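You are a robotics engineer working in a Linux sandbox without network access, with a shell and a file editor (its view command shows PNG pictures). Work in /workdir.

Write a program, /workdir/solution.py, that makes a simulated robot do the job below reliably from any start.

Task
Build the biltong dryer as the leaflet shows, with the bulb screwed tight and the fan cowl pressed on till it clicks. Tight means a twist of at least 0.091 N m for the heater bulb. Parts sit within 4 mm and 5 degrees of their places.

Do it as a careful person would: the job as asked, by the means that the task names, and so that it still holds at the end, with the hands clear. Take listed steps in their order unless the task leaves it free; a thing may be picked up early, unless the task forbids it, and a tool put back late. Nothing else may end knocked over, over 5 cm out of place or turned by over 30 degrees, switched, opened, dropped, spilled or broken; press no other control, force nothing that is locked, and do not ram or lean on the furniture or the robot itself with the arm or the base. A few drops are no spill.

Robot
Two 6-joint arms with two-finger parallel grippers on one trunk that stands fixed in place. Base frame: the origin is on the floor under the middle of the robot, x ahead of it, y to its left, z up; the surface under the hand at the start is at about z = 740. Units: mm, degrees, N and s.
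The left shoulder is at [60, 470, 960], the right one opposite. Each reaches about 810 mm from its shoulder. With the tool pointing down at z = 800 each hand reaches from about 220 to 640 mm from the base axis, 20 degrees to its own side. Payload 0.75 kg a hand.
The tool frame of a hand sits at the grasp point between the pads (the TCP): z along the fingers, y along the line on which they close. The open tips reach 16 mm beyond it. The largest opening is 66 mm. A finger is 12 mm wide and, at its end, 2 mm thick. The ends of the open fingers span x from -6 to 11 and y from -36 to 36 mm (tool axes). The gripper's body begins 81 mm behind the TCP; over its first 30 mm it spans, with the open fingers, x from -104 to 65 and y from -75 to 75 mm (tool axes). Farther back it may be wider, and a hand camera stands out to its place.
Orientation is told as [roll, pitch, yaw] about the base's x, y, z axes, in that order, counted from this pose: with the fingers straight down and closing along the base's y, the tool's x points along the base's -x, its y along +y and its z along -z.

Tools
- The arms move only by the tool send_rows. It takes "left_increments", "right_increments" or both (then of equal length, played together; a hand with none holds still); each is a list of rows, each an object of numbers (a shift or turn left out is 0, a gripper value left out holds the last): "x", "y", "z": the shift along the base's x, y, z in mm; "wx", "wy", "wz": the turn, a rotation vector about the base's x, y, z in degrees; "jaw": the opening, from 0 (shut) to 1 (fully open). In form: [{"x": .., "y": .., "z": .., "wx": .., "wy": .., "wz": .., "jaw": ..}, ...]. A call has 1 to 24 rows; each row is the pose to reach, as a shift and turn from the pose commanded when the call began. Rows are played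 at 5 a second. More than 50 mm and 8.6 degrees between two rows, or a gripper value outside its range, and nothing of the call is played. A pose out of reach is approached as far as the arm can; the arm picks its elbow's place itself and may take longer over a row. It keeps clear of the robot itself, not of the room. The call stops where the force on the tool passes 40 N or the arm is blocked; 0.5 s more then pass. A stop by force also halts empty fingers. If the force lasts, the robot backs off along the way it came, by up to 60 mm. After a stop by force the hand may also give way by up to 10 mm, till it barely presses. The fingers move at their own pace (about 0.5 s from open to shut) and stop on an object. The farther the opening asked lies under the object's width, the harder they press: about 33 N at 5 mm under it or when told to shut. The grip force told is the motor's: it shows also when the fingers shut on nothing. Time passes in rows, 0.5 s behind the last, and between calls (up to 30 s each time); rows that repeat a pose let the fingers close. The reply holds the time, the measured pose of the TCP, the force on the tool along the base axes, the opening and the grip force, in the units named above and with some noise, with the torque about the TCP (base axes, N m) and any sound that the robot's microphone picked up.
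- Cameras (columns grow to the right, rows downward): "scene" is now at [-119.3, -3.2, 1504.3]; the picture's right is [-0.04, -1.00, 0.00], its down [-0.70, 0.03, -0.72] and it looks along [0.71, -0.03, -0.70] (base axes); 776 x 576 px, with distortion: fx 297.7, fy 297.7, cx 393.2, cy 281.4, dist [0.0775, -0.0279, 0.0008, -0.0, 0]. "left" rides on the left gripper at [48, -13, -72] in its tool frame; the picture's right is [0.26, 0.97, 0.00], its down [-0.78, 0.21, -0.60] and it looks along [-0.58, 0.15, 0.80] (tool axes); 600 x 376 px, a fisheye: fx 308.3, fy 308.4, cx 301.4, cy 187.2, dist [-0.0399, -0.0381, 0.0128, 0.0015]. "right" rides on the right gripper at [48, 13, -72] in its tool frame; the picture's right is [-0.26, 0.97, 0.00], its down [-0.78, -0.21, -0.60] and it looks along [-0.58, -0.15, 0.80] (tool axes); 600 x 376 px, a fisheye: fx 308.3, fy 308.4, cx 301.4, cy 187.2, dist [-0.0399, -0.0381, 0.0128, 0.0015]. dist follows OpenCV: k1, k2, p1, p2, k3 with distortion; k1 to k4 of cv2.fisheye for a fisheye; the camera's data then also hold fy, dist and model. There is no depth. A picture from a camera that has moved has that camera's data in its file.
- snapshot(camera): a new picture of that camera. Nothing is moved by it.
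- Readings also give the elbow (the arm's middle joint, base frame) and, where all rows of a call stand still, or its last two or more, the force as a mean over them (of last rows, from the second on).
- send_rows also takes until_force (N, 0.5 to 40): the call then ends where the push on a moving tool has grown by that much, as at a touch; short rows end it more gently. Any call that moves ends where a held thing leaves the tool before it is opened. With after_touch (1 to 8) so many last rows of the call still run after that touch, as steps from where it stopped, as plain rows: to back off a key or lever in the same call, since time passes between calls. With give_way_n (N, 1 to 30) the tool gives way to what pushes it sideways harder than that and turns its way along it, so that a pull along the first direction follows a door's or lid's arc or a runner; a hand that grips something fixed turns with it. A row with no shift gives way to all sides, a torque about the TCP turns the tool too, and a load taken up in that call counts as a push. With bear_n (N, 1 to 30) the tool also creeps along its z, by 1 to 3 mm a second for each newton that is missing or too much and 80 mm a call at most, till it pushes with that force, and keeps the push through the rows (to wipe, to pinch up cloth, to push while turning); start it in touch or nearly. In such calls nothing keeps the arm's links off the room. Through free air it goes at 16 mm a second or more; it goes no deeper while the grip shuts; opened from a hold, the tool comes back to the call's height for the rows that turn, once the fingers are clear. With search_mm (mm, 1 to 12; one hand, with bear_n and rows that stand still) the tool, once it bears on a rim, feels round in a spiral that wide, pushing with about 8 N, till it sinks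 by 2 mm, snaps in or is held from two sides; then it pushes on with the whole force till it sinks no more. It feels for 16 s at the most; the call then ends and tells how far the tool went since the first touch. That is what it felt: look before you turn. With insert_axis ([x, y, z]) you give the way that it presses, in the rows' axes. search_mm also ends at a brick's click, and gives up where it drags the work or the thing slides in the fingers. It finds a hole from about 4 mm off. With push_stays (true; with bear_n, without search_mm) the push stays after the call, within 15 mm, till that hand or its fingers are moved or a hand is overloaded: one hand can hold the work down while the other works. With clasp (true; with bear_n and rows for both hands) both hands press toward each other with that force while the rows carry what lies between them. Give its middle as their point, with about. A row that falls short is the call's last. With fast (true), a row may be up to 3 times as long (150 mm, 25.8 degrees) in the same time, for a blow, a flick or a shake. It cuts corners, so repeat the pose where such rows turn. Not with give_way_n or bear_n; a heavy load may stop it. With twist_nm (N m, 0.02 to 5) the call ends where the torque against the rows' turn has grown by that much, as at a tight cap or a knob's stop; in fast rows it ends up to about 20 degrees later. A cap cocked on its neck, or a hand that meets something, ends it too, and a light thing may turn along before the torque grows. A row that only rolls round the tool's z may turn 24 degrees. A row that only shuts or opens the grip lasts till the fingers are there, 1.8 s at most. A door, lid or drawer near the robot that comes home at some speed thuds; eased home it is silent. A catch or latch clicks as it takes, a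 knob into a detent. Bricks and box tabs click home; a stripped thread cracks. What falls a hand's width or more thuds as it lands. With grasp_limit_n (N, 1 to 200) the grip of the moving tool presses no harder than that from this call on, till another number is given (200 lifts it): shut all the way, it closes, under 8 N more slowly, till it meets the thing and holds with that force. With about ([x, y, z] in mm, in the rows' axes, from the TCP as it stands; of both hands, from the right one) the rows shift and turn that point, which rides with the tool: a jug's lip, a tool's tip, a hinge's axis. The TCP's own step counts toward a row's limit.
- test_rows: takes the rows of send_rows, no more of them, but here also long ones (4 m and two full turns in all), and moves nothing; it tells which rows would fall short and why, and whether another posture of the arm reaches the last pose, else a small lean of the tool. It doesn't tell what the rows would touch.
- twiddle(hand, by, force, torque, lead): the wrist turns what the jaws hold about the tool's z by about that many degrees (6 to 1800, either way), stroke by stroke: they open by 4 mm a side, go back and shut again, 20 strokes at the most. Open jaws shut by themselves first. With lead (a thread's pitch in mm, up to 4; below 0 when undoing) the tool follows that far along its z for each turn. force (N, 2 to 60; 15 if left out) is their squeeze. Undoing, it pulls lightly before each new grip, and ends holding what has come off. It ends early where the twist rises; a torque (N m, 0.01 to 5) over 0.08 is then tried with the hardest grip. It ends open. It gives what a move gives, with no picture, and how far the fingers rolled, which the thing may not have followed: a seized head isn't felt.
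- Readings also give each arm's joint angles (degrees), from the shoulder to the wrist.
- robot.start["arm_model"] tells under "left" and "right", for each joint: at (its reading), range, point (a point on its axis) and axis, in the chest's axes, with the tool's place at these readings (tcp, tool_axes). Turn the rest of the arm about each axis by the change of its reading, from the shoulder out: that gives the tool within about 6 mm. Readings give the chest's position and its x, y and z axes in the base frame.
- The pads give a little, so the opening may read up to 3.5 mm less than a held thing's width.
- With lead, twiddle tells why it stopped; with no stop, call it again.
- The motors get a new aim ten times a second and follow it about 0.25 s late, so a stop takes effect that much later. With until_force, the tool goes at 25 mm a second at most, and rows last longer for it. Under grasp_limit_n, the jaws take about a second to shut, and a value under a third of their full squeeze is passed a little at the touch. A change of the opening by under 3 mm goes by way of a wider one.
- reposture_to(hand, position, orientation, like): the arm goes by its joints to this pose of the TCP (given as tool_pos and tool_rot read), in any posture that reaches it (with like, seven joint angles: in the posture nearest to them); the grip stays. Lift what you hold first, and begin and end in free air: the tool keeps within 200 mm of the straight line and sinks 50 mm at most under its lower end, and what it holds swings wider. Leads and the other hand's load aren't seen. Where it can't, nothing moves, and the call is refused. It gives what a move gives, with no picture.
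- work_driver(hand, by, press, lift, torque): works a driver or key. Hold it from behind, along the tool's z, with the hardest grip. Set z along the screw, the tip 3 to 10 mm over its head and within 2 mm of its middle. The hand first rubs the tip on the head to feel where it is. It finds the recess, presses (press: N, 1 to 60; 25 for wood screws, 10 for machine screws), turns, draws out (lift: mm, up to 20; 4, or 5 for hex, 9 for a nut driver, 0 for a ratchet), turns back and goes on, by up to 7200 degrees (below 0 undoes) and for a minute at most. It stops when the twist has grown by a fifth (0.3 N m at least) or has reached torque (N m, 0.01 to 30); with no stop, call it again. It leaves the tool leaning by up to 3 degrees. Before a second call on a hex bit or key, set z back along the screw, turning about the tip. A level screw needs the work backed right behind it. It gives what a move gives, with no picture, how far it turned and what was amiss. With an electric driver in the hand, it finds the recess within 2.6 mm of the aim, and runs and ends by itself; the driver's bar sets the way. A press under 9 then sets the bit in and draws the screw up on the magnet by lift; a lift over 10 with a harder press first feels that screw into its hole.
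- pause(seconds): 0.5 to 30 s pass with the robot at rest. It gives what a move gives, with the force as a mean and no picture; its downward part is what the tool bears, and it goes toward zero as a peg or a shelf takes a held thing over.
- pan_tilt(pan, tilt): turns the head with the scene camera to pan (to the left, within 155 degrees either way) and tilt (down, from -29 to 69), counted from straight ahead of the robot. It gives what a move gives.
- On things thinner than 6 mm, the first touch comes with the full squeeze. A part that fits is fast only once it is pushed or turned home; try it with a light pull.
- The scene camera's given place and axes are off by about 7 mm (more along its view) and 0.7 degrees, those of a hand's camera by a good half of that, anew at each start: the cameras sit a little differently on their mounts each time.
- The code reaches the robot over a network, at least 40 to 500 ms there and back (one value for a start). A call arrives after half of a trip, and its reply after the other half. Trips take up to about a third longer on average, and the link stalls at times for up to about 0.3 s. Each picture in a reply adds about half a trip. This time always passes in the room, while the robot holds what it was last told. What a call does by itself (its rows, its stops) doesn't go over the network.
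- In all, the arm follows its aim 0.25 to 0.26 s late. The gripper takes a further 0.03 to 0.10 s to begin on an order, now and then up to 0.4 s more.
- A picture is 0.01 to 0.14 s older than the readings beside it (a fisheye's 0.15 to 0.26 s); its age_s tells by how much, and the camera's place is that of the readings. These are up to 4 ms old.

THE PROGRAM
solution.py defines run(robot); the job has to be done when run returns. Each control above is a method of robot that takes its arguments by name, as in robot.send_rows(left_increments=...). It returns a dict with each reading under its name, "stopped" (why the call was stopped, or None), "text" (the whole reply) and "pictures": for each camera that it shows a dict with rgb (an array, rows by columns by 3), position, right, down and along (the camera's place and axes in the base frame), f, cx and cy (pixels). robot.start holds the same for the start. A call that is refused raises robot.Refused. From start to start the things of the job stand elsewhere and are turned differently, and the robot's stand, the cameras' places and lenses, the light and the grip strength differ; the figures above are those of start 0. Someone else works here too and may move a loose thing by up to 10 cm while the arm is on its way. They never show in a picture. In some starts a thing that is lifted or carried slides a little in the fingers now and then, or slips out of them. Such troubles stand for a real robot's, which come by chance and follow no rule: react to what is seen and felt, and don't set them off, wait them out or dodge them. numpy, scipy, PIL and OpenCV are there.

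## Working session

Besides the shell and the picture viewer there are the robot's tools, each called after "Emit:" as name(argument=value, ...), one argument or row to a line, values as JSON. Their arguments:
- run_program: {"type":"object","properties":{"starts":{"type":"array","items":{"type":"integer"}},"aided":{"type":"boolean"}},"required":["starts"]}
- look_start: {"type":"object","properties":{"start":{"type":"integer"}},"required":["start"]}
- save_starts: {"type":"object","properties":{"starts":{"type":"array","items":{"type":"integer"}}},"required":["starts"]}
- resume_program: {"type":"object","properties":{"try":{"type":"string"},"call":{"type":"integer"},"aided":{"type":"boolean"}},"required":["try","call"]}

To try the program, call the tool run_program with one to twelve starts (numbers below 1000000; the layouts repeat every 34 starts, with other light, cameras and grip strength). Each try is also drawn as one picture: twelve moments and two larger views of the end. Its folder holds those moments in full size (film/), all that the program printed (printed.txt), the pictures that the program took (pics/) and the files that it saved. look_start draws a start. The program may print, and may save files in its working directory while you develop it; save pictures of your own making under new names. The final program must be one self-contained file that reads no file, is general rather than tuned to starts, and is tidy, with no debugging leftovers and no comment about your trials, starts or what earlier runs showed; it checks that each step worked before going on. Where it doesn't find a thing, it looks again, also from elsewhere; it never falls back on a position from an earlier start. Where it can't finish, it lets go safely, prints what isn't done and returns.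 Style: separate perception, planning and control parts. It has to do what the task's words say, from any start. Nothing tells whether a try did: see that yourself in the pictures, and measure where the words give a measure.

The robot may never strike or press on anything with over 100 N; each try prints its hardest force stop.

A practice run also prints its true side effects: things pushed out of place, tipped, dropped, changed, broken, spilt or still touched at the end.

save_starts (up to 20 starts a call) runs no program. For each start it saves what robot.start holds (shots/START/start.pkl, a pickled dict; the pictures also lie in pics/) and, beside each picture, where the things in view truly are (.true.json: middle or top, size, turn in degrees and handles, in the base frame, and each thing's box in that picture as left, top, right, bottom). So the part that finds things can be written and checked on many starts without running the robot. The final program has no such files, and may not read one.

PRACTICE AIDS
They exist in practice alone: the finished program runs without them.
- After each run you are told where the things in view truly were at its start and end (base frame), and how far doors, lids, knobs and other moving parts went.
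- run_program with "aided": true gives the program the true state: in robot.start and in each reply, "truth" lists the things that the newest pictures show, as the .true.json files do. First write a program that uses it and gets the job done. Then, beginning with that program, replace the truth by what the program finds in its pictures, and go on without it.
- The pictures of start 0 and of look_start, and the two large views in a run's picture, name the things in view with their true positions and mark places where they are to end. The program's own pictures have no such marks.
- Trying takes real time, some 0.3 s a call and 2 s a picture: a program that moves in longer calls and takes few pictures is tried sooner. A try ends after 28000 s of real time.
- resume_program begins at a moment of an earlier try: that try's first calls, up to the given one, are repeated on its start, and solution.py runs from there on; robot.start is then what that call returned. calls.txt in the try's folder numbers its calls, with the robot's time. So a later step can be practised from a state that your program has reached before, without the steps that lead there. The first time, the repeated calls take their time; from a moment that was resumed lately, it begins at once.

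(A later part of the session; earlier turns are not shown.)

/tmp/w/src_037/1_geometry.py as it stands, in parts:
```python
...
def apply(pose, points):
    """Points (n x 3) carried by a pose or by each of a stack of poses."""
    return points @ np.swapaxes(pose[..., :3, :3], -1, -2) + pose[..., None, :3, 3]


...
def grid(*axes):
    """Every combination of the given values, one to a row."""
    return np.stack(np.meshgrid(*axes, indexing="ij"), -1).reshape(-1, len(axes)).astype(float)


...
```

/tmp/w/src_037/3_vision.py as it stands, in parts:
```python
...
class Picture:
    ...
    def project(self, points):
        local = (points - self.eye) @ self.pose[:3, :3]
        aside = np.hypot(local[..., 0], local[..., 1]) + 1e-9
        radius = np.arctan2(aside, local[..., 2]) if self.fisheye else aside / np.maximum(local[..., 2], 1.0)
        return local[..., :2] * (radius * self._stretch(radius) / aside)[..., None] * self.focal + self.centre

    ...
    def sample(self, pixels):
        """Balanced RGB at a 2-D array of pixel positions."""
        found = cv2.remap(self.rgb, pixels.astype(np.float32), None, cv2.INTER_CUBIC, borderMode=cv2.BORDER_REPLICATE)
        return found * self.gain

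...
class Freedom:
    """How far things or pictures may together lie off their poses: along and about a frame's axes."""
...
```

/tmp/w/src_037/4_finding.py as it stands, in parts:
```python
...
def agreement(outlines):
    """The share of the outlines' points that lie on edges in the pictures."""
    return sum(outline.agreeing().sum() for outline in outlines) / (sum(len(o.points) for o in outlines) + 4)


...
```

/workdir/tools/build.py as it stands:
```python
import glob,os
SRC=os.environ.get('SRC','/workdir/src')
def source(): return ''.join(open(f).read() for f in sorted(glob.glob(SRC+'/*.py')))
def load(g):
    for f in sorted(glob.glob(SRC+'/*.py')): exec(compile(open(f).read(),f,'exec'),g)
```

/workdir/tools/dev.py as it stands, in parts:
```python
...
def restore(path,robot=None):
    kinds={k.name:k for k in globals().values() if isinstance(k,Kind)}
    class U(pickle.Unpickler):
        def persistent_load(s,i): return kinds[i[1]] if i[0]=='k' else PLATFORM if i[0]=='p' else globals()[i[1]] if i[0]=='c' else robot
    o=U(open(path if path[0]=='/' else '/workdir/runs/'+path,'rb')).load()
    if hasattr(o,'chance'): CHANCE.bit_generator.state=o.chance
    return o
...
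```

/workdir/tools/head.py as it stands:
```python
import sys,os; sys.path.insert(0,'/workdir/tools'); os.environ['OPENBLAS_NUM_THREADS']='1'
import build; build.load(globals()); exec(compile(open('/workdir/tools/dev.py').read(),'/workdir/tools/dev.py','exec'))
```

```bash
cd /workdir; cat src/2_kit.py; grep WEIGH runs/039_start38/log.txt runs/039_start43/log.txt
```

```text
# ======================================================================================
# The kit, and the robot's own shape
# ======================================================================================

# Colours. DARK and BRIGHT go by lightness alone, METAL mirrors whatever is near, and the
# outline of an UNSEEN solid isn't looked for.
GREEN, WOOD, BROWN, RED, WHITE, BLACK, BLUE, DARK, BRIGHT, METAL, UNSEEN = range(11)
WIDEST_GAP = 66.2
Look = collections.namedtuple("Look", "attitude period probes")


class Kind:
    """The shape of a thing, with its origin in the middle of its foot.

    period: the turn about z after which it looks the same; 0 if it is round.
    probes: (colour, weight, points) that tell it from other things in a picture.
    fallen: further attitudes in which it can lie, each with its own period and probes.
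    holds: (kind, pose) of the parts that come standing in it.
    mass: what the hand bears of it, in kg.
    """

    def __init__(self, name, period, solids, probes=(), holds=(), fallen=(), beads=None, mass=0.03):
        self.name, self.period, self.solids, self.holds, self.mass = name, period, solids, holds, mass
        self.looks = [Look(np.eye(4), period, probes), *fallen] if probes else []
        self.bulk = [solid for solid in solids if not solid.is_mark]
        corners = np.vstack([solid.corners for solid in solids])
        self.bounds = Solid(UNSEEN, grid(*zip(corners.min(0), corners.max(0))), rounded=not period)
        self.radius = norm(self.bounds.half)
        self.height = corners[:, 2].max()
        self.beads = np.vstack([solid.beads(8.0) for solid in self.bulk]) if beads is None else beads


class Thing:
    def __init__(self, kind, pose):
        self.kind, self.pose = kind, pose

    @property
    def middle(self):
        return apply(self.pose, self.kind.bounds.middle)[0]


def mark(colour, length, width, z, x=0.0, y=0.0):
    return box(colour, length, width, z - 0.05, z + 0.05, x, y)


def round_mark(colour, radius, z):
    return drum(colour, radius, z - 0.05, z + 0.05)


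def walls(colour, length, width, thickness, bottom, top):
    return [wall for s in (-0.5, 0.5) for wall in (
        box(colour, length, thickness, bottom, top, y=s * (width - thickness)),
        box(colour, thickness, width, bottom, top, x=s * (length - thickness)))]


def patch(length, width, z, count=5):
    return grid(np.linspace(-length, length, count) / 2, np.linspace(-width, width, count) / 2, [z])


def border(length, width, z, count=7):
    points = patch(length, width, z, count)
    return points[np.isclose(np.abs(points[:, :2]) * 2, [length, width]).any(1)]


def finger_beads():
    heights = np.array([16, 12, 8, 3, -3, -10, -19, -30, -44, -60])
    front, back, inner, outer = (np.interp(-heights, [-17, 20, 45, 70], sizes) for sizes in (
        (-2, -15, -24, -30), (9.5, 18, 29, 32), (0, 1, 6, 8), (2, 18, 27, 28)))
    return np.array([(x, (i + o) / 2, z, (o - i) / 2) for z, f, b, i, o in zip(heights, front, back, inner, outer)
                     for x in np.linspace(f + (o - i) / 2, b - (o - i) / 2, 3)])


DECK, HOLDER_TOP, LID_DECK, COLLAR_TOP, NOTCH_FLOOR = 30.3, 47.3, 16.0, 28.3, 154.0
SOCKETS = grid([-90, 90], [-55, 55], [DECK])

BASE = Kind("base", 180,
            [box(WOOD, 229.6, 159.6, 0, DECK), drum(WHITE, 22.3, DECK, 39.4), drum(WHITE, 16.3, 39.4, HOLDER_TOP),
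             round_mark(DARK, 7.5, HOLDER_TOP)] + [mark(DARK, 20.9, 20.9, z, x, y) for x, y, z in SOCKETS],
            [(WOOD, 0.5, border(214, 144, 30)), (WOOD, -0.4, border(250, 180, 30)), (DARK, 0.3, SOCKETS),
             (DARK, -0.3, border(214, 144, 30)), (WHITE, 0.2, circle(14, 42, 8))], mass=0.55)
LID = Kind("lid", 180,
           [box(WOOD, 226, 156, 0, LID_DECK), box(UNSEEN, 49.8, 49.8, LID_DECK, COLLAR_TOP)]
           + walls(BRIGHT, 49.8, 49.8, 3.9, COLLAR_TOP - 0.05, COLLAR_TOP + 0.05),
           [(WOOD, 0.8, border(210, 140, 16)), (WOOD, -0.5, border(244, 174, 16)),
            (DARK, 0.2, patch(24, 24, 28, 3)), (DARK, -0.3, border(180, 110, 16, 3))], mass=0.36)
BULB = Kind("bulb", 0,
            [drum(METAL, 6.8, 0, 18), lathe(WHITE, (7.7, 18), (12.8, 27.4), (12.8, 46.4), (6, 53.7))],
            [(WHITE, 1.0, circle(7, 37, 8)), (WHITE, -1.0, circle(23, 37))],
            fallen=[Look(move(z=z) @ turn(Y, tilt) @ move(z=-37), 360,
                         [(WHITE, 0.6, circle(7, z, 8)), (WHITE, 0.25, grid([-x], [-2, 2], [top])),
                          (WHITE, -1.0, np.roll(circle(23, z), 8, 0)[:17])])
                    for tilt, z, x, top in ((85, 13, 26, 13), (145, 17, 16, 39))])
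DISH = Kind("dish", 180, walls(WHITE, 45.4, 74.4, 3, 0, 17.6) + [box(WHITE, 44, 73, 0, 3)],
            [(WHITE, 1.0, patch(38, 68, 17)), (WHITE, -1.0, border(58, 88, 17))])
SHIELD = Kind("shield", 0,
              [drum(UNSEEN, 27, 0, 61), lathe(WHITE, (27.2, 60.8), (27.2, 61), (10, 65.5))],
              [(WHITE, 1.0, np.vstack([circle(21, 61, 16), circle(10, 61, 8)])), (WHITE, -1.0, circle(34, 61))])
POST = Kind("post", 90,
            [box(METAL, 20, 20, 0, 190), mark(BRIGHT, 10.2, 10.2, 190)]
            + [slot for s in (-10, 10) for slot in (box(DARK, 5, 0.1, 0, 190, y=s), box(DARK, 0.1, 5, 0, 190, x=s))]
            + [mark(BRIGHT, 7.4, 7.4, 190, x, y) for x, y in grid([-6.25, 6.25], [-6.25, 6.25])],
            [(BRIGHT, 1.0, patch(12, 12, 190, 3)), (BRIGHT, -1.0, border(32, 32, 190, 5))], mass=0.1,
            fallen=[Look(move(z=10) @ turn(Y, 90) @ move(z=-95), 180,
                         [(BRIGHT, weight, grid(np.linspace(-88, 88, 12), [-y, y], [20]))
                          for weight, y in ((1.0, 6), (-1.0, 22))])])
MESH = Kind("mesh panel", 180, [box(WOOD, 97.7, 4, 0, 165.2), box(BLACK, 66, 4.1, 27.3, 137.6)])
PANE = Kind("notched pane", 180,
            [box(BLUE, 168, 4, 0, NOTCH_FLOOR)]
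            + [box(BLUE, size, 4, NOTCH_FLOOR, 165.2, x) for x, size in ((-70, 28), (-25, 38), (25, 38), (70, 28))])
ROD = Kind("rod", 180, [Solid(WOOD, np.vstack([circle(4.75, -60.5, 16), circle(4.75, 60.5, 16)])[:, ::-1] + [0, 0, 5])],
           [(WOOD, 1.0, grid(np.linspace(-56, 56, 17), [0], [8])),
            (WOOD, -1.0, grid(np.linspace(-56, 56, 9), [-12, 12], [8])), (WOOD, -0.2, grid([-76, -68, 68, 76], [0], [8]))])
FAN = Kind("fan", 90, [box(BLACK, 38.6, 38.6, 0, 24.3), round_mark(WHITE, 7.3, 24.3)],
           [(BLACK, 0.7, border(31, 31, 24, 5)), (BLACK, -0.7, border(56, 56, 24)), (WHITE, 0.3, patch(4, 4, 24, 2))])
COWL = Kind("cowl", 90, [box(RED, 58, 58, 0, 31.5)], [(RED, 1.0, patch(48, 48, 30)), (RED, -1.0, border(72, 72, 30))])

# The leaflet's steps in their order, with each part's place on the base.
PLACES = {
    BULB: [move(z=39)],
    DISH: [move(x, 0, DECK - 3) for x in (-54, 54)],
    SHIELD: [move(z=DECK + 1)],
    POST: [move(x, y, z - 24) for x, y, z in SOCKETS],
    MESH: [turn(Z, yaw) @ move(0, 90, DECK) for yaw in (90, 270)],
    PANE: [turn(Z, yaw) @ move(0, 55, DECK) for yaw in (180, 0)],
    ROD: [move(x, 0, DECK + NOTCH_FLOOR) @ turn(Z, 90) for x in (-50, 0, 50)],
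    LID: [move(z=DECK + 158)],
    FAN: [move(z=DECK + 158 + LID_DECK)],
    COWL: [move(z=DECK + 158 + LID_DECK)],
}

STAND = Kind("post stand", 180, [box(BROWN, 239.7, 78.6, 0, 32.2)],
             [(BROWN, 0.6, patch(224, 64, 32, 7)), (BROWN, -0.5, border(260, 100, 32)),
              (BRIGHT, 0.5, grid([-90, -30, 30, 90], [-3, 3], [200])),
              (BRIGHT, -0.5, grid([-110, -60, 0, 60, 110], [-20, 0, 20], [200]))],
             [(POST, move(x, 0, 10)) for x in (-90, -30, 30, 90)])
RACK = Kind("panel rack", 360, [box(BROWN, 140, 160, 0, 12.5)] + [box(UNSEEN, 15, 156, 12.5, 48, x) for x in (-29, 29)],
            [(WOOD, 0.25, grid(np.linspace(-42, 42, 5), [-60, -20], [168])),
             (WOOD, 0.25, grid([-41, 41], [-60], [60, 120])), (WOOD, -0.3, grid([-20, 0, 20], [-60], [60, 120])),
             (BLUE, 0.25, grid([-70, -25, 25, 70], [20, 60], [168])),
             (BROWN, 0.25, grid([-62, -50, 50, 62], [-74], [12])), (BROWN, -0.25, grid([-80, -40, 0, 40, 80], [-100], [12]))],
            [(kind, move(0, y, 13.5)) for kind, y in ((MESH, -60), (MESH, -20), (PANE, 20), (PANE, 60))])
TRAY = Kind("tray", 360,
            [box(BROWN, 163.6, 111.2, 0, 8.3), drum(BROWN, 13, 8.3, 21, 62), drum(DARK, 7.5, 20.95, 21.05, 62)]
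            + [box(BROWN, 12, 104, 8.3, 20, x) for x in (-73, 17)],
            [(BROWN, 0.9, patch(150, 98, 8, 7)), (BROWN, -0.9, border(180, 128, 8)),
             (DARK, 0.3, grid([62], [0], [21])), (DARK, -0.3, grid([-40], [-20, 20], [8]))])
LEAFLET = Kind("leaflet", 360,
               [Solid(WHITE, [(x, y + t, z) for x in (-210, 210) for y, z in ((0, 2), (143, 266)) for t in (0, 3)]),
                Solid(UNSEEN, [(x, y, z) for x in (-209, 209) for y, z in ((4, 0), (190, 0), (144, 260))])],
               [(colour, weight, apply(move(0, 70, 132) @ turn(X, 61.6), points).round()) for colour in (WHITE, BRIGHT)
                for weight, points in ((0.4, patch(390, 270, 0, 7)), (0.4, border(400, 280, 0)), (-0.7, border(450, 330, 0)))])

PLATFORM = Thing(Kind("platform", 360, [box(UNSEEN, 580, 1210, 700, 835, -112)]), np.eye(4))
ELBOW_ROOM = Kind("elbow room", 90, [box(UNSEEN, 360, 360, 0, 20)])
FINGER = Kind("finger", 360,
              [Solid(BLACK, [(-1.1, 0, 16.9), (8.9, 0, 16.9), (-0.1, 1.9, 16.9), (8.9, 1.9, 16.9),
                             (-23.26, 6.12, -45), (-20.3, 18, -45), (16.3, 4, -20), (16.3, 17.9, -20)]),
               Solid(UNSEEN, np.vstack([grid([-10, 17], [5, 19], [-21]), grid([-18, 29], [7, 26], [-44]),
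                                        grid([-30, 30], [9, 27], [-75])]))], beads=finger_beads())


def arm_piece(name, solids):
    return Kind(name, 360, solids, beads=np.vstack([solid.beads(40.0) * [1, 1, 1, 1.2] for solid in solids]))


PALM = arm_piece("palm", [box(UNSEEN, 80, 156, -105, -75), box(UNSEEN, 34, 56, -100, -68, 48),
                          box(UNSEEN, 90, 62, -138, -95, -85), box(UNSEEN, 70, 70, -235, -105)])
LOWER_LINK = arm_piece("forearm", [box(UNSEEN, 66, 66, -30, FOREARM)])
UPPER_LINK = arm_piece("upper arm", [box(UNSEEN, 80, 80, 0, UPPER_ARM + 20, -15)])


def hand_pieces(tool, gap):
    """Both fingers and the palm, as things."""
    mirror = np.diag([1.0, -1.0, 1.0, 1.0])
    return [Thing(FINGER, tool @ move(y=gap / 2)), Thing(FINGER, tool @ mirror @ move(y=gap / 2)), Thing(PALM, tool)]


def arm_pieces(hand, joints, gap):
    _, upper, _, fore, _, tool = link_poses(hand, joints)
    return hand_pieces(tool, gap) + [Thing(LOWER_LINK, fore), Thing(UPPER_LINK, upper)]
runs/039_start38/log.txt:WEIGH None [-9.1  -0.29 -0.01  0.82 -0.16 -0.12 -0.2 ] [-7.9   0.2  -0.3   1.61 -0.16 -0.12 -0.2 ]
runs/039_start38/log.txt:WEIGH lid [-4.5   0.01 -0.31  3.75 -0.47 -0.37 -0.  ] [-3.4   1.19 -1.89  3.03 -0.61 -0.35 -0.  ]
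runs/039_start43/log.txt:WEIGH None [-8.9   0.5  -0.09 -0.    0.07 -0.08  0.  ] [-8.    0.2  -0.4   1.29 -0.23 -0.2  -0.1 ]
runs/039_start43/log.txt:WEIGH cowl [ 1.8   0.6  -0.19 -0.3   0.13 -0.15  0.  ] [-4.9   0.9  -0.79  4.08 -0.45 -0.4   0.  ]
```

```bash
cd /workdir; sed -n 60,260p src/3_vision.py
```

```text
        self.size = np.array(self.rgb.shape[1::-1])
        self.focal = np.array([data["f"], data.get("fy", data["f"])])
        self.centre = np.array([data["cx"], data["cy"]])
        self.fisheye = data.get("model") == "fisheye"
        self.bend = np.asarray(data.get("dist", np.zeros(5)), float)
        self.gain = np.ones(3, np.float32)

    @property
    def eye(self):
        return self.pose[:3, 3]

    @property
    def screens(self):
        return [Thing(FINGER, self.pose @ place) for place in self.finger_places] + self.arms

    def _stretch(self, radius):
        powers = self.bend if self.fisheye else self.bend[[0, 1, 4]]
        return np.polyval(np.r_[powers[::-1], 1.0], np.minimum(radius, 1.7) ** 2)

    def project(self, points):
        local = (points - self.eye) @ self.pose[:3, :3]
        aside = np.hypot(local[..., 0], local[..., 1]) + 1e-9
        radius = np.arctan2(aside, local[..., 2]) if self.fisheye else aside / np.maximum(local[..., 2], 1.0)
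        return local[..., :2] * (radius * self._stretch(radius) / aside)[..., None] * self.focal + self.centre

    def rays(self, pixels):
        flat = (pixels - self.centre) / self.focal
        radius = bent = norm(flat, axis=-1)
        for _ in range(6):
            radius = bent / self._stretch(radius)
        angle = (radius if self.fisheye else np.arctan(radius))[..., None]
        return np.concatenate([unit(flat) * np.sin(angle), np.cos(angle)], -1) @ self.pose[:3, :3].T

    def contains(self, pixels):
        inside = np.all((pixels > 3) & (pixels < self.size - 4), -1)
        return inside & (norm(pixels - self.centre, axis=-1) < 0.97 * self.focal[0]) if self.fisheye else inside

    def sample(self, pixels):
        """Balanced RGB at a 2-D array of pixel positions."""
        found = cv2.remap(self.rgb, pixels.astype(np.float32), None, cv2.INTER_CUBIC, borderMode=cv2.BORDER_REPLICATE)
        return found * self.gain

    def balance(self, earlier):
        """Sets the gain so that the table gets its usual colour. A camera's cast is found only once."""
        pixels = self.project(grid(np.arange(250, 800, 12), np.arange(-550, 650, 12), [TABLE_Z]))
        pixels = np.vstack([self.centre, pixels[self.contains(pixels)]])
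        rgb = self.sample(pixels[None])[0] + 1
        if earlier is None:
            rgb = rgb[rgb[:, 1] >= min(70, rgb[:, 1].max())]
            greenness = rgb[:, 1] / rgb[:, 0]
            table = rgb[greenness >= np.quantile(greenness, 0.8) - 0.07]
            self.gain = np.float32(TABLE_RGB / np.median(table, 0))
        else:
            table = (rgb * earlier)[likeness(GREEN, rgb * earlier) > 0.6]
            exposure = TABLE_RGB[1] / np.median(table[:, 1]) if len(table) > 100 else 1.0
            self.gain = np.float32(earlier * np.clip(exposure, 0.7, 1.3))


def first_hits(things, eye, rays):
    """For each ray: how far it goes, the colour that it meets, and the index of the thing."""
    depth, colour, owner = np.full(len(rays), np.inf), np.full(len(rays), GREEN), np.full(len(rays), -1)
    for index, thing in enumerate(things):
        offset = thing.middle - eye
        near = np.flatnonzero(offset @ offset - np.maximum(rays @ offset, 0) ** 2 < thing.kind.radius ** 2)
        if len(near):
            axes = thing.pose[:3, :3]
            local_eye, local_rays = (eye - thing.pose[:3, 3]) @ axes, rays[near] @ axes
            for solid in thing.kind.solids:
                reach = solid.depth(local_eye, local_rays)
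                nearer = reach < depth[near]
                hit = near[nearer]
                depth[hit], colour[hit], owner[hit] = reach[nearer], solid.colour, index
    return depth, colour, owner


class Outline:
    """Points on those edges of a thing that a picture should show, and where it does show them."""

    def __init__(self, picture, thing, scene):
        self.picture, self.thing = picture, thing
        eye = apply(inv(thing.pose), picture.eye)[0]
        pieces = [(solid, solid.outline(eye)) for solid in thing.kind.solids if solid.colour != UNSEEN]
        edges = np.vstack([found for _, found in pieces])
        source = np.concatenate([np.full(len(found), i) for i, (_, found) in enumerate(pieces)])
        lengths = norm(unit(edges[:, 0] - eye) - unit(edges[:, 1] - eye), axis=1) * picture.focal[0]
        ends = np.cumsum(lengths)
        spacing = np.clip(ends[-1] / 150, 1.5, 6.0)
        along = np.arange(spacing / 2, ends[-1], spacing)
        edge = np.searchsorted(ends, along)
        span = edges[edge, 0] - edges[edge, 1]
        self.points = edges[edge, 1] + span * ((ends[edge] - along) / lengths[edge])[:, None]
        self.colours = np.array([solid.colour for solid, _ in pieces])[source[edge]]
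        inward = np.array([solid.corners.mean(0) for solid, _ in pieces])[source[edge]] - self.points
        pixels = self.pixels()
        self.normals = unit(self.pixels(0.1 * unit(span)) - pixels)[:, ::-1] * [1, -1]
        self.normals *= np.sign(np.sum(self.normals * (self.pixels(0.01 * inward) - pixels), 1))[:, None]
        shown = picture.contains(pixels) & self._stands_out(pixels, scene, norm(self.points - eye, axis=1))
        self.points, self.colours, self.normals = self.points[shown], self.colours[shown], self.normals[shown]
        self.seen_at, self.seen = pixels[shown], np.zeros(shown.sum(), bool)

    def pixels(self, offset=0.0):
        return self.picture.project(apply(self.thing.pose, self.points + offset))

    def _stands_out(self, pixels, scene, distance):
        """Whether each point is unhidden, and has another colour beside it."""
        things = [self.thing] + [other for other in scene + self.picture.screens if other is not self.thing]
        rays = self.picture.rays(np.vstack([pixels + step * self.normals for step in (0.6, -2.5, 3.0)]))
        depth, colour, owner = (found.reshape(3, -1) for found in first_hits(things, self.picture.eye, rays))
        screened = np.any((owner > 0) & (depth < distance - 20), 0)
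        return (owner[0] == 0) & (colour[0] == self.colours) & (colour[1] != self.colours) & ~screened

    def match(self, reach):
        """Looks up to reach pixels either way for the step into each edge's own colour."""
        if not len(self.points):
            return
        steps = np.arange(-reach - 2, reach + 2.01, 0.5)
        pixels = self.pixels()
        rgb = self.picture.sample(pixels[:, None] + self.normals[:, None] * steps[:, None])
        total = np.cumsum(likeness(self.colours[:, None], rgb), 1)
        total = np.c_[np.zeros(len(total)), total]
        rise = (total[:, 9:] - total[:, 5:-4] - total[:, 4:-5] + total[:, :-9]) / 4
        contrast = norm(rgb[:, 6:-2] - rgb[:, 2:-6], axis=2)
        rise = np.where(self.colours[:, None] == METAL, contrast / (contrast + 50), rise)
        best = np.argmax(rise * (1 - 0.3 * (steps[4:-4] / reach) ** 2), 1)
        self.seen = rise[np.arange(len(best)), best] > 0.2
        self._sharpen(pixels + self.normals * steps[4:-4][best, None])

    def _sharpen(self, pixels):
        """Finds each edge to a fraction of a pixel, in a mix of the channels that shading changes least."""
        steps = np.arange(-3, 3.01, 0.5)
        rgb = self.picture.sample(pixels[:, None] + self.normals[:, None] * steps[:, None])
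        rgb = 160 * (rgb / 160) ** 1.5
        sides = np.stack([rgb[:, -4:-1].mean(1), rgb[:, 1:4].mean(1)], 2)
        clutter = 15.0 ** 2 * np.eye(3) + 0.12 ** 2 * sides @ sides.transpose(0, 2, 1)
        value = (rgb @ np.linalg.solve(clutter, sides[..., :1] - sides[..., 1:]))[..., 0]
        slope = value[:, 4:] - value[:, :-4] + value[:, 3:-1] - value[:, 1:-3]
        peak, row = 1 + np.argmax(slope[:, 1:-1], 1), np.arange(len(slope))
        before, at, after = slope[row, peak - 1], slope[row, peak], slope[row, peak + 1]
        offset = steps[2:-2][peak] + np.clip(0.25 * (before - after) / np.minimum(before - 2 * at + after, -1e-9), -0.5, 0.5)
        self.seen_at = pixels + self.normals * offset[:, None]
        self.seen &= self.picture.contains(self.seen_at)

    def misses(self, offset=0.0):
        """How far inside the edge that was seen each point lies, in pixels."""
        return np.sum((self.pixels(offset) - self.seen_at) * self.normals, 1)

    def slopes(self, misses):
        """How the misses change with a twist of the thing about the base's origin."""
        local = np.stack([(self.misses(0.01 * axis) - misses) / 0.01 for axis in np.eye(3)], 1)
        push = local @ self.thing.pose[:3, :3].T
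        return np.c_[push, np.cross(apply(self.thing.pose, self.points), push)]

    def agreeing(self):
        return self.seen & (np.abs(self.misses()) < 1.3)


class Freedom:
    """How far things or pictures may together lie off their poses: along and about a frame's axes."""

    def __init__(self, members, frame, spread):
        self.members, self.frame = members, frame
        self.spread = np.array(spread, float)
        self.used = np.zeros(len(spread))
        self.covariance = np.diag(self.spread ** 2)

    def screws(self, _member):
        return screws(self.frame)

    def shift(self, step):
        change = self.frame @ from_twist(step) @ inv(self.frame)
        self.frame, self.used = change @ self.frame, self.used + step
        for member in self.members:
            member.pose = change @ member.pose


def fit(pictures, things, freedoms, scene, reaches):
    """Uses the freedoms to lay the things' edges on those in the pictures. Returns the outlines."""
    bounds = np.cumsum([0] + [len(freedom.spread) for freedom in freedoms])
    blocks = [slice(a, b) for a, b in itertools.pairwise(bounds)]
    stiffness = np.concatenate([freedom.spread for freedom in freedoms]) ** -2.0
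    for reach in reaches:
        outlines = [Outline(picture, thing, scene) for picture in pictures for thing in things]
        links = []
        for outline in outlines:
            outline.match(reach)
            link = np.zeros((6, bounds[-1]))
            for freedom, block in zip(freedoms, blocks):
                for member, sign in ((outline.thing, 1), (outline.picture, -1)):
                    if member in freedom.members:
                        link[:, block] += sign * freedom.screws(member)
            links.append(link)
        for tolerance in (0.6 * reach, 0.4 * reach, 0.3 * reach):
            normal = np.diag(stiffness)
            pull = -stiffness * np.concatenate([freedom.used for freedom in freedoms])
            for outline, link in zip(outlines, links):
                if outline.seen.any():
                    misses = outline.misses()
                    slopes = outline.slopes(misses)
                    weighted = slopes.T * (outline.seen / (tolerance ** 2 + misses ** 2) * 0.5)
                    normal += link.T @ (weighted @ slopes) @ link
                    pull -= link.T @ (weighted @ misses)
```

```bash
cd /workdir; cat > /tmp/w/under.py <<'E'
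import os; os.environ['STDOUT']='1'
exec(open('/workdir/tools/head.py').read())
import glob
ims=[]
for run,hx,hy,sc in (('039_start38',130,95,3),('039_start43',40,40,7)):
  for f in sorted(glob.glob('/workdir/runs/%s/under*.pkl'%run)):
    pics,t,things=restore(f)
    p=pics[1]
    o=fit([p],[t],[Freedom([t],t.pose,(10,10,10,5,5,5))],[t],(20,14,8,5,3,2,2))
    print(f,agreement(o),apply(inv(t.pose),p.eye))
    xs=np.arange(-hx,hx,1/sc); ys=np.arange(-hy,hy,1/sc)
    P=apply(t.pose,grid(xs,ys,[0])); im=p.sample(p.project(P).reshape(len(xs),len(ys),2))
    im=np.clip(im*(150/np.median(im.max(2))),0,255).astype(np.uint8).transpose(1,0,2)[...,::-1].copy()
    g=im.astype(float).sum(2)
    for name,prof,ax in (('x',g[len(ys)//3:2*len(ys)//3].mean(0),xs),('y',g[:,len(xs)//5:2*len(xs)//5].mean(1),ys)):
        d=np.abs(np.gradient(prof)); pk=[i for i in range(2,len(d)-2) if d[i]==d[max(0,i-5):i+6].max() and d[i]>2.5]
        print(name,[(round(ax[i],1),int(d[i])) for i in pk])
    ims.append(cv2.resize(im,(600,int(600*hy/hx))) if hx>100 else cv2.resize(im,(600,600)))
a=[i for i in ims if i.shape[0]<600]; b=[i for i in ims if i.shape[0]==600]
W=max(len(a),len(b))*600
cv2.imwrite('/workdir/view/a.png',np.vstack([np.pad(np.hstack(x),((0,0),(0,W-600*len(x)),(0,0))) for x in (a,b)]))
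E
python /tmp/w/under.py | sed 's/np.float64//g'
```

```text
/workdir/runs/039_start38/under0.pkl 0.8805970149253731 [[ 106.36 -106.84 -161.86]]
x [((-127.0), 2), ((-113.3), 23), ((-101.7), 20), ((-92.0), 8), ((-88.3), 13), ((-84.0), 3), ((-78.0), 3), ((-10.3), 5), ((-4.7), 7), ((-1.7), 16), ((16.3), 4), ((21.0), 31), ((83.7), 5), ((90.3), 6), ((93.7), 6), ((97.0), 8), ((101.7), 85), ((112.7), 84), ((127.3), 4)]
y [((-80.7), 11), ((-78.0), 15), ((-73.7), 6), ((-70.0), 6), ((-67.0), 44), ((-62.7), 16), ((-57.7), 3), ((-54.7), 3), ((-52.0), 2), ((-44.3), 2), ((-40.3), 6), ((-38.0), 6), ((-35.0), 3), ((-30.3), 4), ((-27.3), 5), ((-10.3), 4), ((19.3), 4), ((26.3), 2), ((42.0), 3), ((55.0), 6), ((58.7), 4), ((66.7), 24), ((78.3), 16)]
/workdir/runs/039_start38/under1.pkl 0.8761061946902655 [[ 139.5   -12.64 -175.62]]
x [((-104.7), 3), ((-100.7), 23), ((-91.7), 5), ((-87.3), 8), ((-81.0), 4), ((-73.7), 4), ((-7.0), 7), ((2.7), 18), ((24.0), 38), ((85.3), 4), ((91.3), 7), ((100.0), 14), ((104.0), 83), ((115.0), 93)]
y [((-78.3), 74), ((-72.7), 5), ((-66.7), 61), ((-61.3), 12), ((-50.0), 3), ((-46.0), 2), ((-34.3), 6), ((-27.0), 4), ((-20.7), 5), ((-9.3), 3), ((-4.3), 4), ((24.0), 4), ((30.3), 3), ((32.7), 3), ((47.3), 5), ((60.7), 7), ((63.3), 15), ((66.7), 34), ((78.0), 79), ((84.7), 10)]
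/workdir/runs/039_start38/under2.pkl 0.9186991869918699 [[  62.67   34.15 -215.26]]
x [((-112.7), 21), ((-101.3), 31), ((-95.7), 18), ((-93.3), 12), ((-87.0), 5), ((-83.0), 4), ((-10.3), 26), ((-5.3), 3), ((11.3), 2), ((18.0), 45), ((82.7), 5), ((88.3), 7), ((91.3), 3), ((95.3), 10), ((102.0), 64), ((106.7), 3), ((112.7), 93)]
y [((-78.0), 68), ((-72.3), 4), ((-69.7), 5), ((-66.7), 64), ((-60.3), 16), ((-58.0), 14), ((-52.3), 4), ((-49.0), 3), ((-32.0), 6), ((-25.0), 4), ((-20.3), 5), ((-7.7), 2), ((-3.7), 4), ((27.3), 4), ((33.7), 3), ((49.7), 5), ((54.0), 6), ((61.7), 7), ((65.3), 32), ((72.0), 8), ((78.0), 66), ((81.3), 7), ((86.7), 42), ((89.3), 23)]
/workdir/runs/039_start43/under0.pkl 0.7077922077922078 [[  -6.15  -67.33 -130.55]]
x [((-36.1), 5), ((-33.7), 8), ((-32.3), 8), ((-30.9), 3), ((-29.1), 21), ((-26.3), 22), ((-22.1), 48), ((-19.4), 5), ((-17.9), 27), ((-16.7), 12), ((-8.3), 9), ((-5.0), 5), ((4.4), 4), ((6.6), 45), ((16.9), 41), ((22.0), 4), ((23.0), 4), ((26.3), 39), ((28.4), 26), ((29.9), 7), ((32.1), 10)]
y [((-39.7), 14), ((-36.6), 122), ((-29.3), 68), ((-26.1), 36), ((-23.4), 14), ((-22.4), 12), ((-20.4), 22), ((-19.6), 22), ((-16.7), 2), ((-14.1), 4), ((-10.7), 6), ((-8.6), 4), ((-4.3), 13), ((-2.6), 11), ((-1.0), 14), ((4.3), 20), ((9.9), 7), ((13.4), 2), ((21.7), 3), ((26.1), 4), ((29.3), 12), ((33.9), 6), ((38.0), 11), ((39.4), 8)]
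/workdir/runs/039_start43/under1.pkl 0.9675324675324676 [[  29.48  -79.46 -117.16]]
x [((-34.3), 4), ((-33.1), 7), ((-31.3), 4), ((-29.3), 7), ((-28.1), 12), ((-26.0), 5), ((-22.6), 4), ((-21.3), 4), ((-19.3), 3), ((-18.1), 4), ((-16.6), 4), ((-14.6), 6), ((-10.1), 14), ((-8.7), 5), ((-0.9), 5), ((1.9), 25), ((3.1), 16), ((7.7), 2), ((11.3), 4), ((13.9), 23), ((15.0), 23), ((23.4), 7), ((26.1), 44), ((28.6), 72), ((31.0), 57), ((34.9), 57)]
y [((-37.6), 5), ((-35.9), 5), ((-28.6), 13), ((-26.1), 24), ((-20.3), 4), ((-16.7), 3), ((-12.1), 8), ((-8.4), 7), ((-5.6), 3), ((-0.1), 5), ((26.1), 31), ((28.9), 23), ((35.1), 5), ((37.3), 4)]
/workdir/runs/039_start43/under2.pkl 0.6558441558441559 [[  -8.68  -64.77 -133.4 ]]
x [((-36.3), 3), ((-34.9), 7), ((-31.6), 3), ((-29.1), 35), ((-26.3), 22), ((-22.6), 63), ((-18.4), 27), ((-17.3), 13), ((-11.0), 5), ((-9.7), 17), ((-8.4), 8), ((-6.1), 21), ((-5.3), 21), ((3.0), 6), ((6.0), 43), ((9.6), 5), ((10.6), 3), ((16.4), 40), ((21.0), 4), ((23.7), 5), ((26.3), 35), ((28.3), 27), ((29.7), 4), ((31.3), 4), ((34.3), 3)]
y [((-39.6), 2), ((-37.9), 13), ((-36.0), 115), ((-29.6), 50), ((-26.4), 43), ((-24.4), 18), ((-21.1), 11), ((-20.0), 12), ((-18.9), 12), ((-15.9), 6), ((-14.6), 8), ((-12.9), 5), ((-11.3), 8), ((-10.0), 5), ((-7.4), 15), ((-6.4), 15), ((-3.3), 15), ((2.0), 8), ((3.6), 10), ((5.3), 16), ((8.0), 2), ((10.9), 5), ((14.9), 4), ((21.3), 3), ((23.3), 2), ((25.7), 36), ((29.0), 45), ((32.9), 3), ((36.9), 10)]
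```

View /workdir/view/a.png

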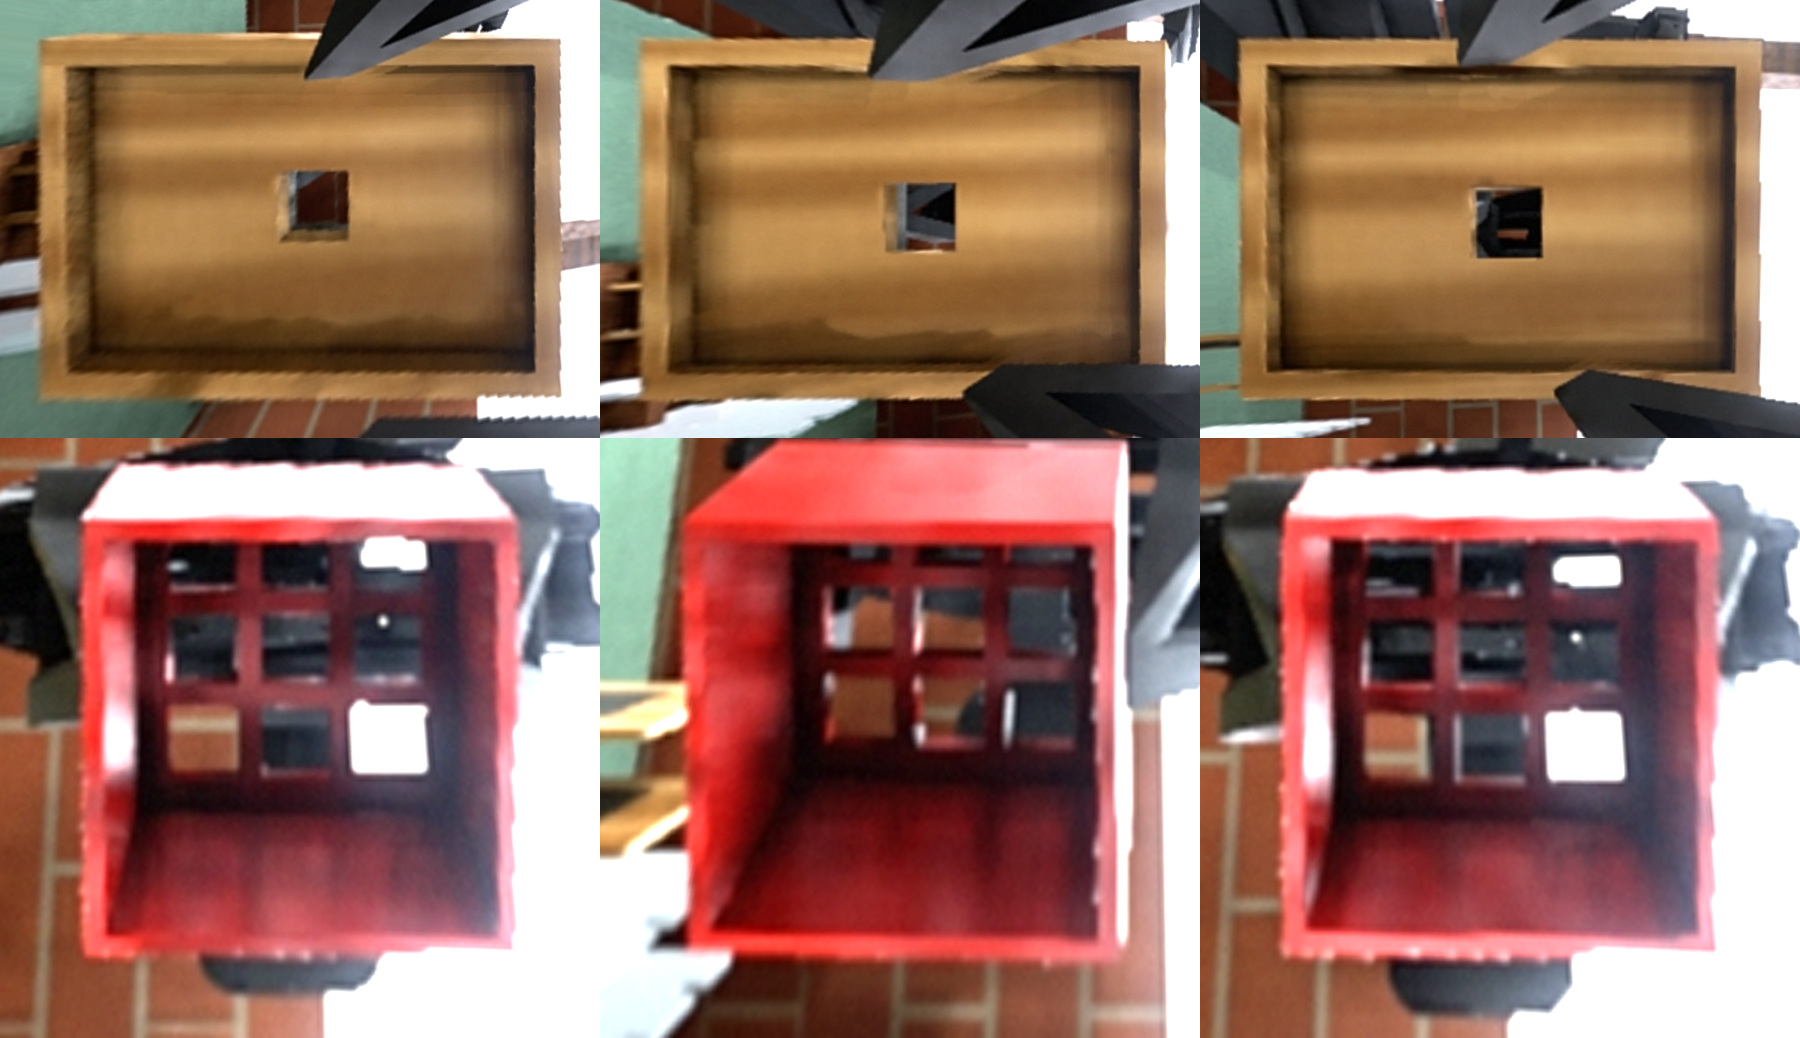

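```bash
cd /workdir; for s in 37 35; do echo == $s; awk '/TAKE fan/{f=1} f' runs/037_start$s/log.txt | grep -v '^#' | cut -c1-150 | head -70; done; ls /tmp/w/d/037_start35 | tail -5;  ls /tmp/w/d/037_start38 | grep post_tops | tr '\n' ' '
```

```text
== 37
TAKE fan [ 440.9 -350.7  750.5] yaw 42.7 lean 2.9 [0.62 0.68] right tilt 52 roll 2
  refine fan:0.69(150) (2 -1.7 1.9 -0.3 0.9 0.9)
  settled [ 0.1 -0.  -1.3  0.   0.1  0.1]
  relate fan:0.64(130)/0.93(119) lid:0.90(132)/0.88(109) (0.5 0.6 0.5 0 -0.1 0) (0.4 0.7 -2.4 0.8 1.1 -0.4)
  SIGHT [-2.5  2.8 34.8 -0.7  0.7 -0.8]
  settled [-0.5 -0.6 -1.5 -0.1  0.2 -0.1]
  relate fan:0.55(131)/0.83(119) lid:0.72(145)/0.72(100) (1.6 -0.1 1.2 0 -0.1 -0.1) (0 0.2 -0.3 0.4 0.1 -0.6)
  SIGHT [  4.3   4.2  25.2   9.3 -10.1   0.1]
  CARRIED [-3.  -3.8 13.9  9.9 -9.9  0. ] dq [-0.1  0.1  0.  -0.  -0.1 -0. ]
  relate fan:0.39(99)/0.79(120) lid:0.54(152)/0.82(100) (1.5 0.5 1.8 0 -0.2 -0.1) (0.3 -0.1 -0.3 0.1 -0.9 0.4)
  SIGHT [ -0.6  -0.4  13.8  10.2 -10.9  -0. ]
  CARRIED [-0.6  0.8  0.9  0.1  0.1  0. ] dq [ 0.1  0.1 -0.3  0.2  0.1 -0.2]
INSERTED [-1.7 -0.   2.9  0.2  0.3 -0. ]
  relate fan:0.17(99)/0.92(89) lid:0.73(157)/0.79(119) (0.9 0.3 -1 0 -0.1 0) (-0.5 0.9 1.3 1.1 -0.2 -0.8)
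CHECK fan [ 0.3  0.3  0.3  1.1 -0.3 -0.7]
CHECKPOINT 642 fan
TAKE cowl [489.1 580.9 752. ] yaw 14.8 lean 0.4 [0.74 0.92] left tilt 22 roll 0
  refine cowl:0.97(150) (0 -0.2 -0.5 0.1 0.4 0)
  settled [ 0.2 -0.7 -0.9 -0.  -0.   0. ]
  relate cowl:0.93(150)/0.72(133) lid:0.96(96)/0.58(112) (-0.1 -0.9 1.2 0 0 -0.1) (0.6 0 -0.3 -0.5 0.1 0)
  SIGHT [ 2.2 -1.6 48.2 -0.7  0.1 -0.1]
  settled [-0.2 -0.   1.4 -0.   0.2 -0.2]
  relate cowl:0.93(150)/0.75(134) lid:0.96(96)/0.53(104) (-0.1 -0.7 1.1 0.1 0 -0.1) (0 0 0 0 -0.2 0)
  SIGHT [ 2.2  2.3 32.7 -5.8  5.8  0.3]
  settled [ 0.1 -0.4  0.7  0.2  0.4 -0.1]
  CARRIED [-0.4 -5.5 12.2 -1.3 -0.6  0.4] dq [ 0.  -0.6 -0.5  0.3 -0.3  0.4]
  relate cowl:0.93(150)/0.88(132) lid:0.96(94)/0.84(69) (-0.7 -0.9 1.1 0 0.1 -0.2) (0 0 0 -0.1 0.1 -0.1)
  SIGHT [-0.8 -3.8 12.  -1.5 -0.2  0.6]
  relate cowl:0.93(150)/0.88(133) lid:0.96(93)/0.81(70) (-0.3 -0.7 1.4 -0.1 0.1 -0.1) (0 0 0 -0.1 -0.2 0)
  SIGHT [-1.  -4.  11.8 -0.9 -0.5  0.4]
  relate cowl:0.95(150)/0.90(132) lid:0.96(94)/0.84(70) (-0.2 -0.7 1.6 0 0.1 -0.1) (0.1 0 -0.1 -0.1 -1.9 -0.1)
  SIGHT [-1.  -3.9 11.1  0.6 -0.1  0.7]
  relate cowl:0.94(150)/0.74(133) lid:0.96(100)/0.69(108) (-0.2 -0.6 1.2 0 0.1 -0.1) (0 0 0 0 0.2 0)
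  SIGHT [ 0.1 -5.1 49.5  0.  -0.4  1.2]
  settled [-0.6  0.3 -0.7  0.4  0.2 -0.3]
  relate cowl:0.94(150)/0.81(135) lid:0.96(102)/0.61(105) (-0.5 -0.4 1.1 0 0.1 -0.1) (0 0 0 0.1 -0.1 0.1)
  SIGHT [-1.5  2.3 35.1 -6.3 -6.3  0.3]
  settled [ 1.  -0.1  0.5  0.2  0.1 -0.2]
  CARRIED [ 4.1 -3.8 12.3 -1.  -0.8  0.4] dq [-0.  -0.8 -0.3 -0.1 -0.3  0.4]
  relate cowl:0.92(150)/0.91(123) lid:0.96(97)/0.86(69) (-0.3 -0.5 1.2 0 0 -0.1) (0 0 0 0 -0.2 0)
  SIGHT [ 4.2 -3.8 12.2 -0.9 -0.8  0.5]
  relate cowl:0.94(150)/0.83(119) lid:0.96(98)/0.84(69) (-0.3 -1 1.4 0 0.1 -0.2) (0.1 0 -0.1 -0.1 -1.3 -0.1)
  SIGHT [ 4.1 -3.7 11.3  0.  -0.2  0.6]
  relate cowl:0.96(150)/0.87(133) lid:0.96(97)/0.88(69) (-0.6 -0.7 1.3 0 0.1 -0.1) (0 0 0 0 -0.1 0)
  SIGHT [ 3.9 -3.8 12.  -1.2 -0.5  0.6]
  relate cowl:0.94(150)/0.78(132) lid:0.96(108)/0.67(113) (-0.3 -0.3 1.4 0 0 0) (0 0 0 0 0.1 0)
  SIGHT [ 4.8 -5.  48.7 -1.6 -1.   0.7]
  settled [ 0.3 -0.3  1.2  0.2 -0.1 -0.3]
  relate cowl:0.94(150)/0.79(132) lid:0.96(95)/0.61(109) (-0.2 -0.8 1.2 0 0.1 -0.1) (0 0 0 0 0 0)
  SIGHT [ 2.1 -1.8 33.2  5.7  6.2  0.5]
  settled [-0.1 -0.2 -0.5  0.1  0.1 -0.2]
  CARRIED [-2.   1.4  4.2 -0.3 -0.3 -0.1] dq [ 0.  -0.2  0.1  0.1 -0.3 -0.1]
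  relate cowl:0.95(150)/0.91(133) lid:0.95(92)/0.82(68) (-0.5 -1.1 1.7 0 0.1 -0.1) (0 0 0 -0.1 0 0)
  SIGHT [ 0.1  1.2  3.7 -0.3 -0.1 -0.1]
INSERTED [ 0.2  0.4  2.2 -0.  -0.2  0.2]
  relate cowl:0.97(150)/0.92(150) lid:0.96(93)/0.86(91) (0.4 -0.3 -1.3 0 0 0.1) (0.8 0.9 1.8 0.2 0.7 0.2)
CHECK cowl [0.6 0.4 0.5 0.2 0.7 0.4]
CHECKPOINT 711 cowl
  refine cowl:0.97(150) (0.2 0.8 1.7 0.1 0.1 0.4)
  settled [-0.  -0.3  0.6  0.1  0.2 -0.2]
TROUBLE the left arm was stopped: stopped in row 6 (left hand): the force on the tool passed its limit at 40 N (the readings are from after the stop);
  refine cowl:0.97(150) (0 1.8 -1.3 0.2 0.2 0)
  settled [-1.2  0.9  1.2  0.1  0.2 -0.1]
TROUBLE the left arm was stopped: stopped in row 3 (left hand): the force on the tool passed its limit at 40 N (the readings are from after the stop);
  refine cowl:0.97(150) (0.5 -0.9 0.1 -0.1 0.1 0.1)
  settled [0.2 1.  0.4 0.2 0.2 0.1]
TROUBLE the left arm was stopped: stopped in row 2 (left hand): the force on the tool passed its limit at 40 N (the readings are from after the stop);
  refine cowl:0.97(150) (-0.1 0.1 -0.4 -0.1 -0.1 -0.2)
  settled [-0.7  0.3 -1.2  0.3  0.2 -0.1]
TROUBLE the left arm was stopped: stopped in row 6 (left hand): the force on the tool passed its limit at 40 N (the readings are from after the stop);
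== 35
TAKE fan [ 303.2 -200.7  750.6] yaw -13.8 lean 1.7 [0.63 0.8 ] right tilt 14 roll 0
  refine fan:0.89(150) (0.5 1.1 1.2 -0.3 0.4 0.7)
  settled [ 0.6 -0.1 -0.7 -0.   0.3 -0. ]
  put_down fan:0.87(125) (-0.3 0.3 0.1 0 1.1 0.3)
  refine fan:0.87(150) (0.7 2.4 0.7 -0.1 0.1 -0.2)
TAKE fan [310.7   2.4 752.9] yaw -0.2 lean 0.2 [0.63 0.8 ] left tilt 29 roll 0
  refine fan:0.44(150) (-1.5 -1.8 -0.4 -0.1 -0.1 -0.1)
  settled [ 0.3 -0.1  0.4 -0.1  0.4  0. ]
  relate fan:0.52(129)/0.75(69) lid:0.74(141)/0.81(130) (0.8 0.3 0.6 -0.1 0 0.1) (0.5 -0.3 0.4 -0.4 -0.1 0)
  SIGHT [-1.8  1.7 32.1  0.1 -0.2  0.3]
  settled [ 0.7  0.6 -1.   0.1  0.3 -0.2]
  relate fan:0.57(130)/0.88(68) lid:0.60(139)/0.77(125) (0.4 0 0.5 0 0 0.1) (0 0.1 0.2 0.1 1.5 -0.2)
  SIGHT [ -4.6  -3.7  26.1 -10.5  11.2   0.2]
  CARRIED [  2.    2.1  14.1 -10.3  10.   -0.2] dq [ 0.2  0.   0.3 -0.  -0.5  0.3]
  relate fan:0.50(130)/0.66(66) lid:0.54(158)/0.76(111) (1.1 -0.5 0.6 0 0 0.1) (0.1 0 0.2 0 -0.7 -0.1)
  SIGHT [  0.3   0.2  13.4 -10.3   9.3   0.3]
  CARRIED [-0.3 -1.8  0.9 -0.3  0.   0.3] dq [ 0.1  0.1 -0.4  0.1  0.2  0.3]
INSERTED [ 0.4 -1.1  1.8 -0.3  0.1  0.4]
  relate fan:0.26(109)/0.18(64) lid:0.60(158)/0.84(109) (0.2 -0.1 -0.8 0.1 0 -0.1) (-0.8 -1.5 2.5 -0.6 -0.3 0.4)
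TROUBLE the fan doesn't sit in its place
REFOUND fan [ 163.8 -439.   781. ] yaw 0.4 lean 15.3 [0.34 0.68]
CHECK fan [-403.1 -499.2 -175.5    3.9   14.9  -17.5]
ASIDE fan [ 163.8 -439.   781. ] yaw 0.4 lean 15.3 [0.34 0.68]
TROUBLE the fan can't be taken anywhere
ASIDE fan [ 163.8 -439.   781. ] yaw 0.4 lean 15.3 [0.34 0.68]
TROUBLE the fan can't be taken anywhere
ASIDE fan [ 163.8 -439.   781. ] yaw 0.4 lean 15.3 [0.34 0.68]
TROUBLE the fan can't be taken anywhere
ASIDE fan [ 163.8 -439.   781. ] yaw 0.4 lean 15.3 [0.34 0.68]
TROUBLE the fan can't be taken anywhere
ASIDE fan [ 163.8 -439.   781. ] yaw 0.4 lean 15.3 [0.34 0.68]
TROUBLE the fan can't be taken anywhere
Traceback (most recent call last):
  File "<string>", line 51, in run
  File "solution.py", line 17, in run
    b.build(); shop.clear_hands(); log('DONE')
    ~~~~~~~^^
  File "/workdir/src/7_job.py", line 504, in build
    self.go_on()
    ~~~~~~~~~~^^
  File "/workdir/src/7_job.py", line 477, in go_on
    self.add_all(kind)
    ~~~~~~~~~~~~^^^^^^
  File "<string>", line 41, in <lambda>
  File "/workdir/src/7_job.py", line 470, in add_all
    self.add(parts[i], places[j])
    ~~~~~~~~^^^^^^^^^^^^^^^^^^^^^
  File "<string>", line 16, in g
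  File "/workdir/src/7_job.py", line 384, in add
    self.set_aside(part, base.pose, place)
    ~~~~~~~~~~~~~~^^^^^^^^^^^^^^^^^^^^^^^^
  File "<string>", line 16, in g
  File "/workdir/src/7_job.py", line 226, in set_aside
    raise Trouble(f"the {part.kind.name} can't be taken anywhere")
<run_path>.Trouble: the fan can't be taken anywhere

0691_relate_check.pkl
0722_relate_sight.pkl
0725_relate_sight.pkl
0728_relate_sight.pkl
0735_relate_check.pkl
0235_post_tops_span.pkl 0242_post_tops_span.pkl 0268_post_tops_span.pkl 0274_post_tops_span.pkl 0299_post_tops_span.pkl 0308_post_tops_span.pkl 0313_post_tops_span.pkl 0316_post_tops_span.pkl 0327_post_tops_span.pkl 0333_post_tops_span.pkl 0337_post_tops_span.pkl 0340_post_tops_span.pkl 0347_post_tops_span.pkl 0353_post_tops_span.pkl 0356_post_tops_span.pkl 0362_post_tops_span.pkl 0373_post_tops_span.pkl 0384_post_tops_span.pkl 0409_post_tops_span.pkl 0416_post_tops_span.pkl 0420_post_tops_span.pkl 0425_post_tops_span.pkl 0434_post_tops_span.pkl 0440_post_tops_span.pkl 0444_post_tops_span.pkl 0448_post_tops_span.pkl 0460_post_tops_span.pkl 0465_post_tops_span.pkl 0469_post_tops_span.pkl 0473_post_tops_span.pkl 0488_post_tops_span.pkl 0495_post_tops_span.pkl 
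```

```bash
cd /workdir; ls runs/037_start35/o_073*; ls runs/037_start37/o_064*; python - <<'E'
import cv2,glob,numpy as np
a=cv2.imread(sorted(glob.glob('/workdir/runs/037_start35/o_073*relate*'))[-1]); b=cv2.imread(sorted(glob.glob('/workdir/runs/037_start37/o_064*relate*'))[0])
cv2.imwrite('/workdir/view/a.png',cv2.resize(np.vstack([a,b]),None,fx=.7,fy=.7,interpolation=cv2.INTER_AREA))
E
```

```text
runs/037_start35/o_0734_relate.jpg
runs/037_start37/o_0641_relate.jpg
runs/037_start37/o_0647_refine.jpg
```

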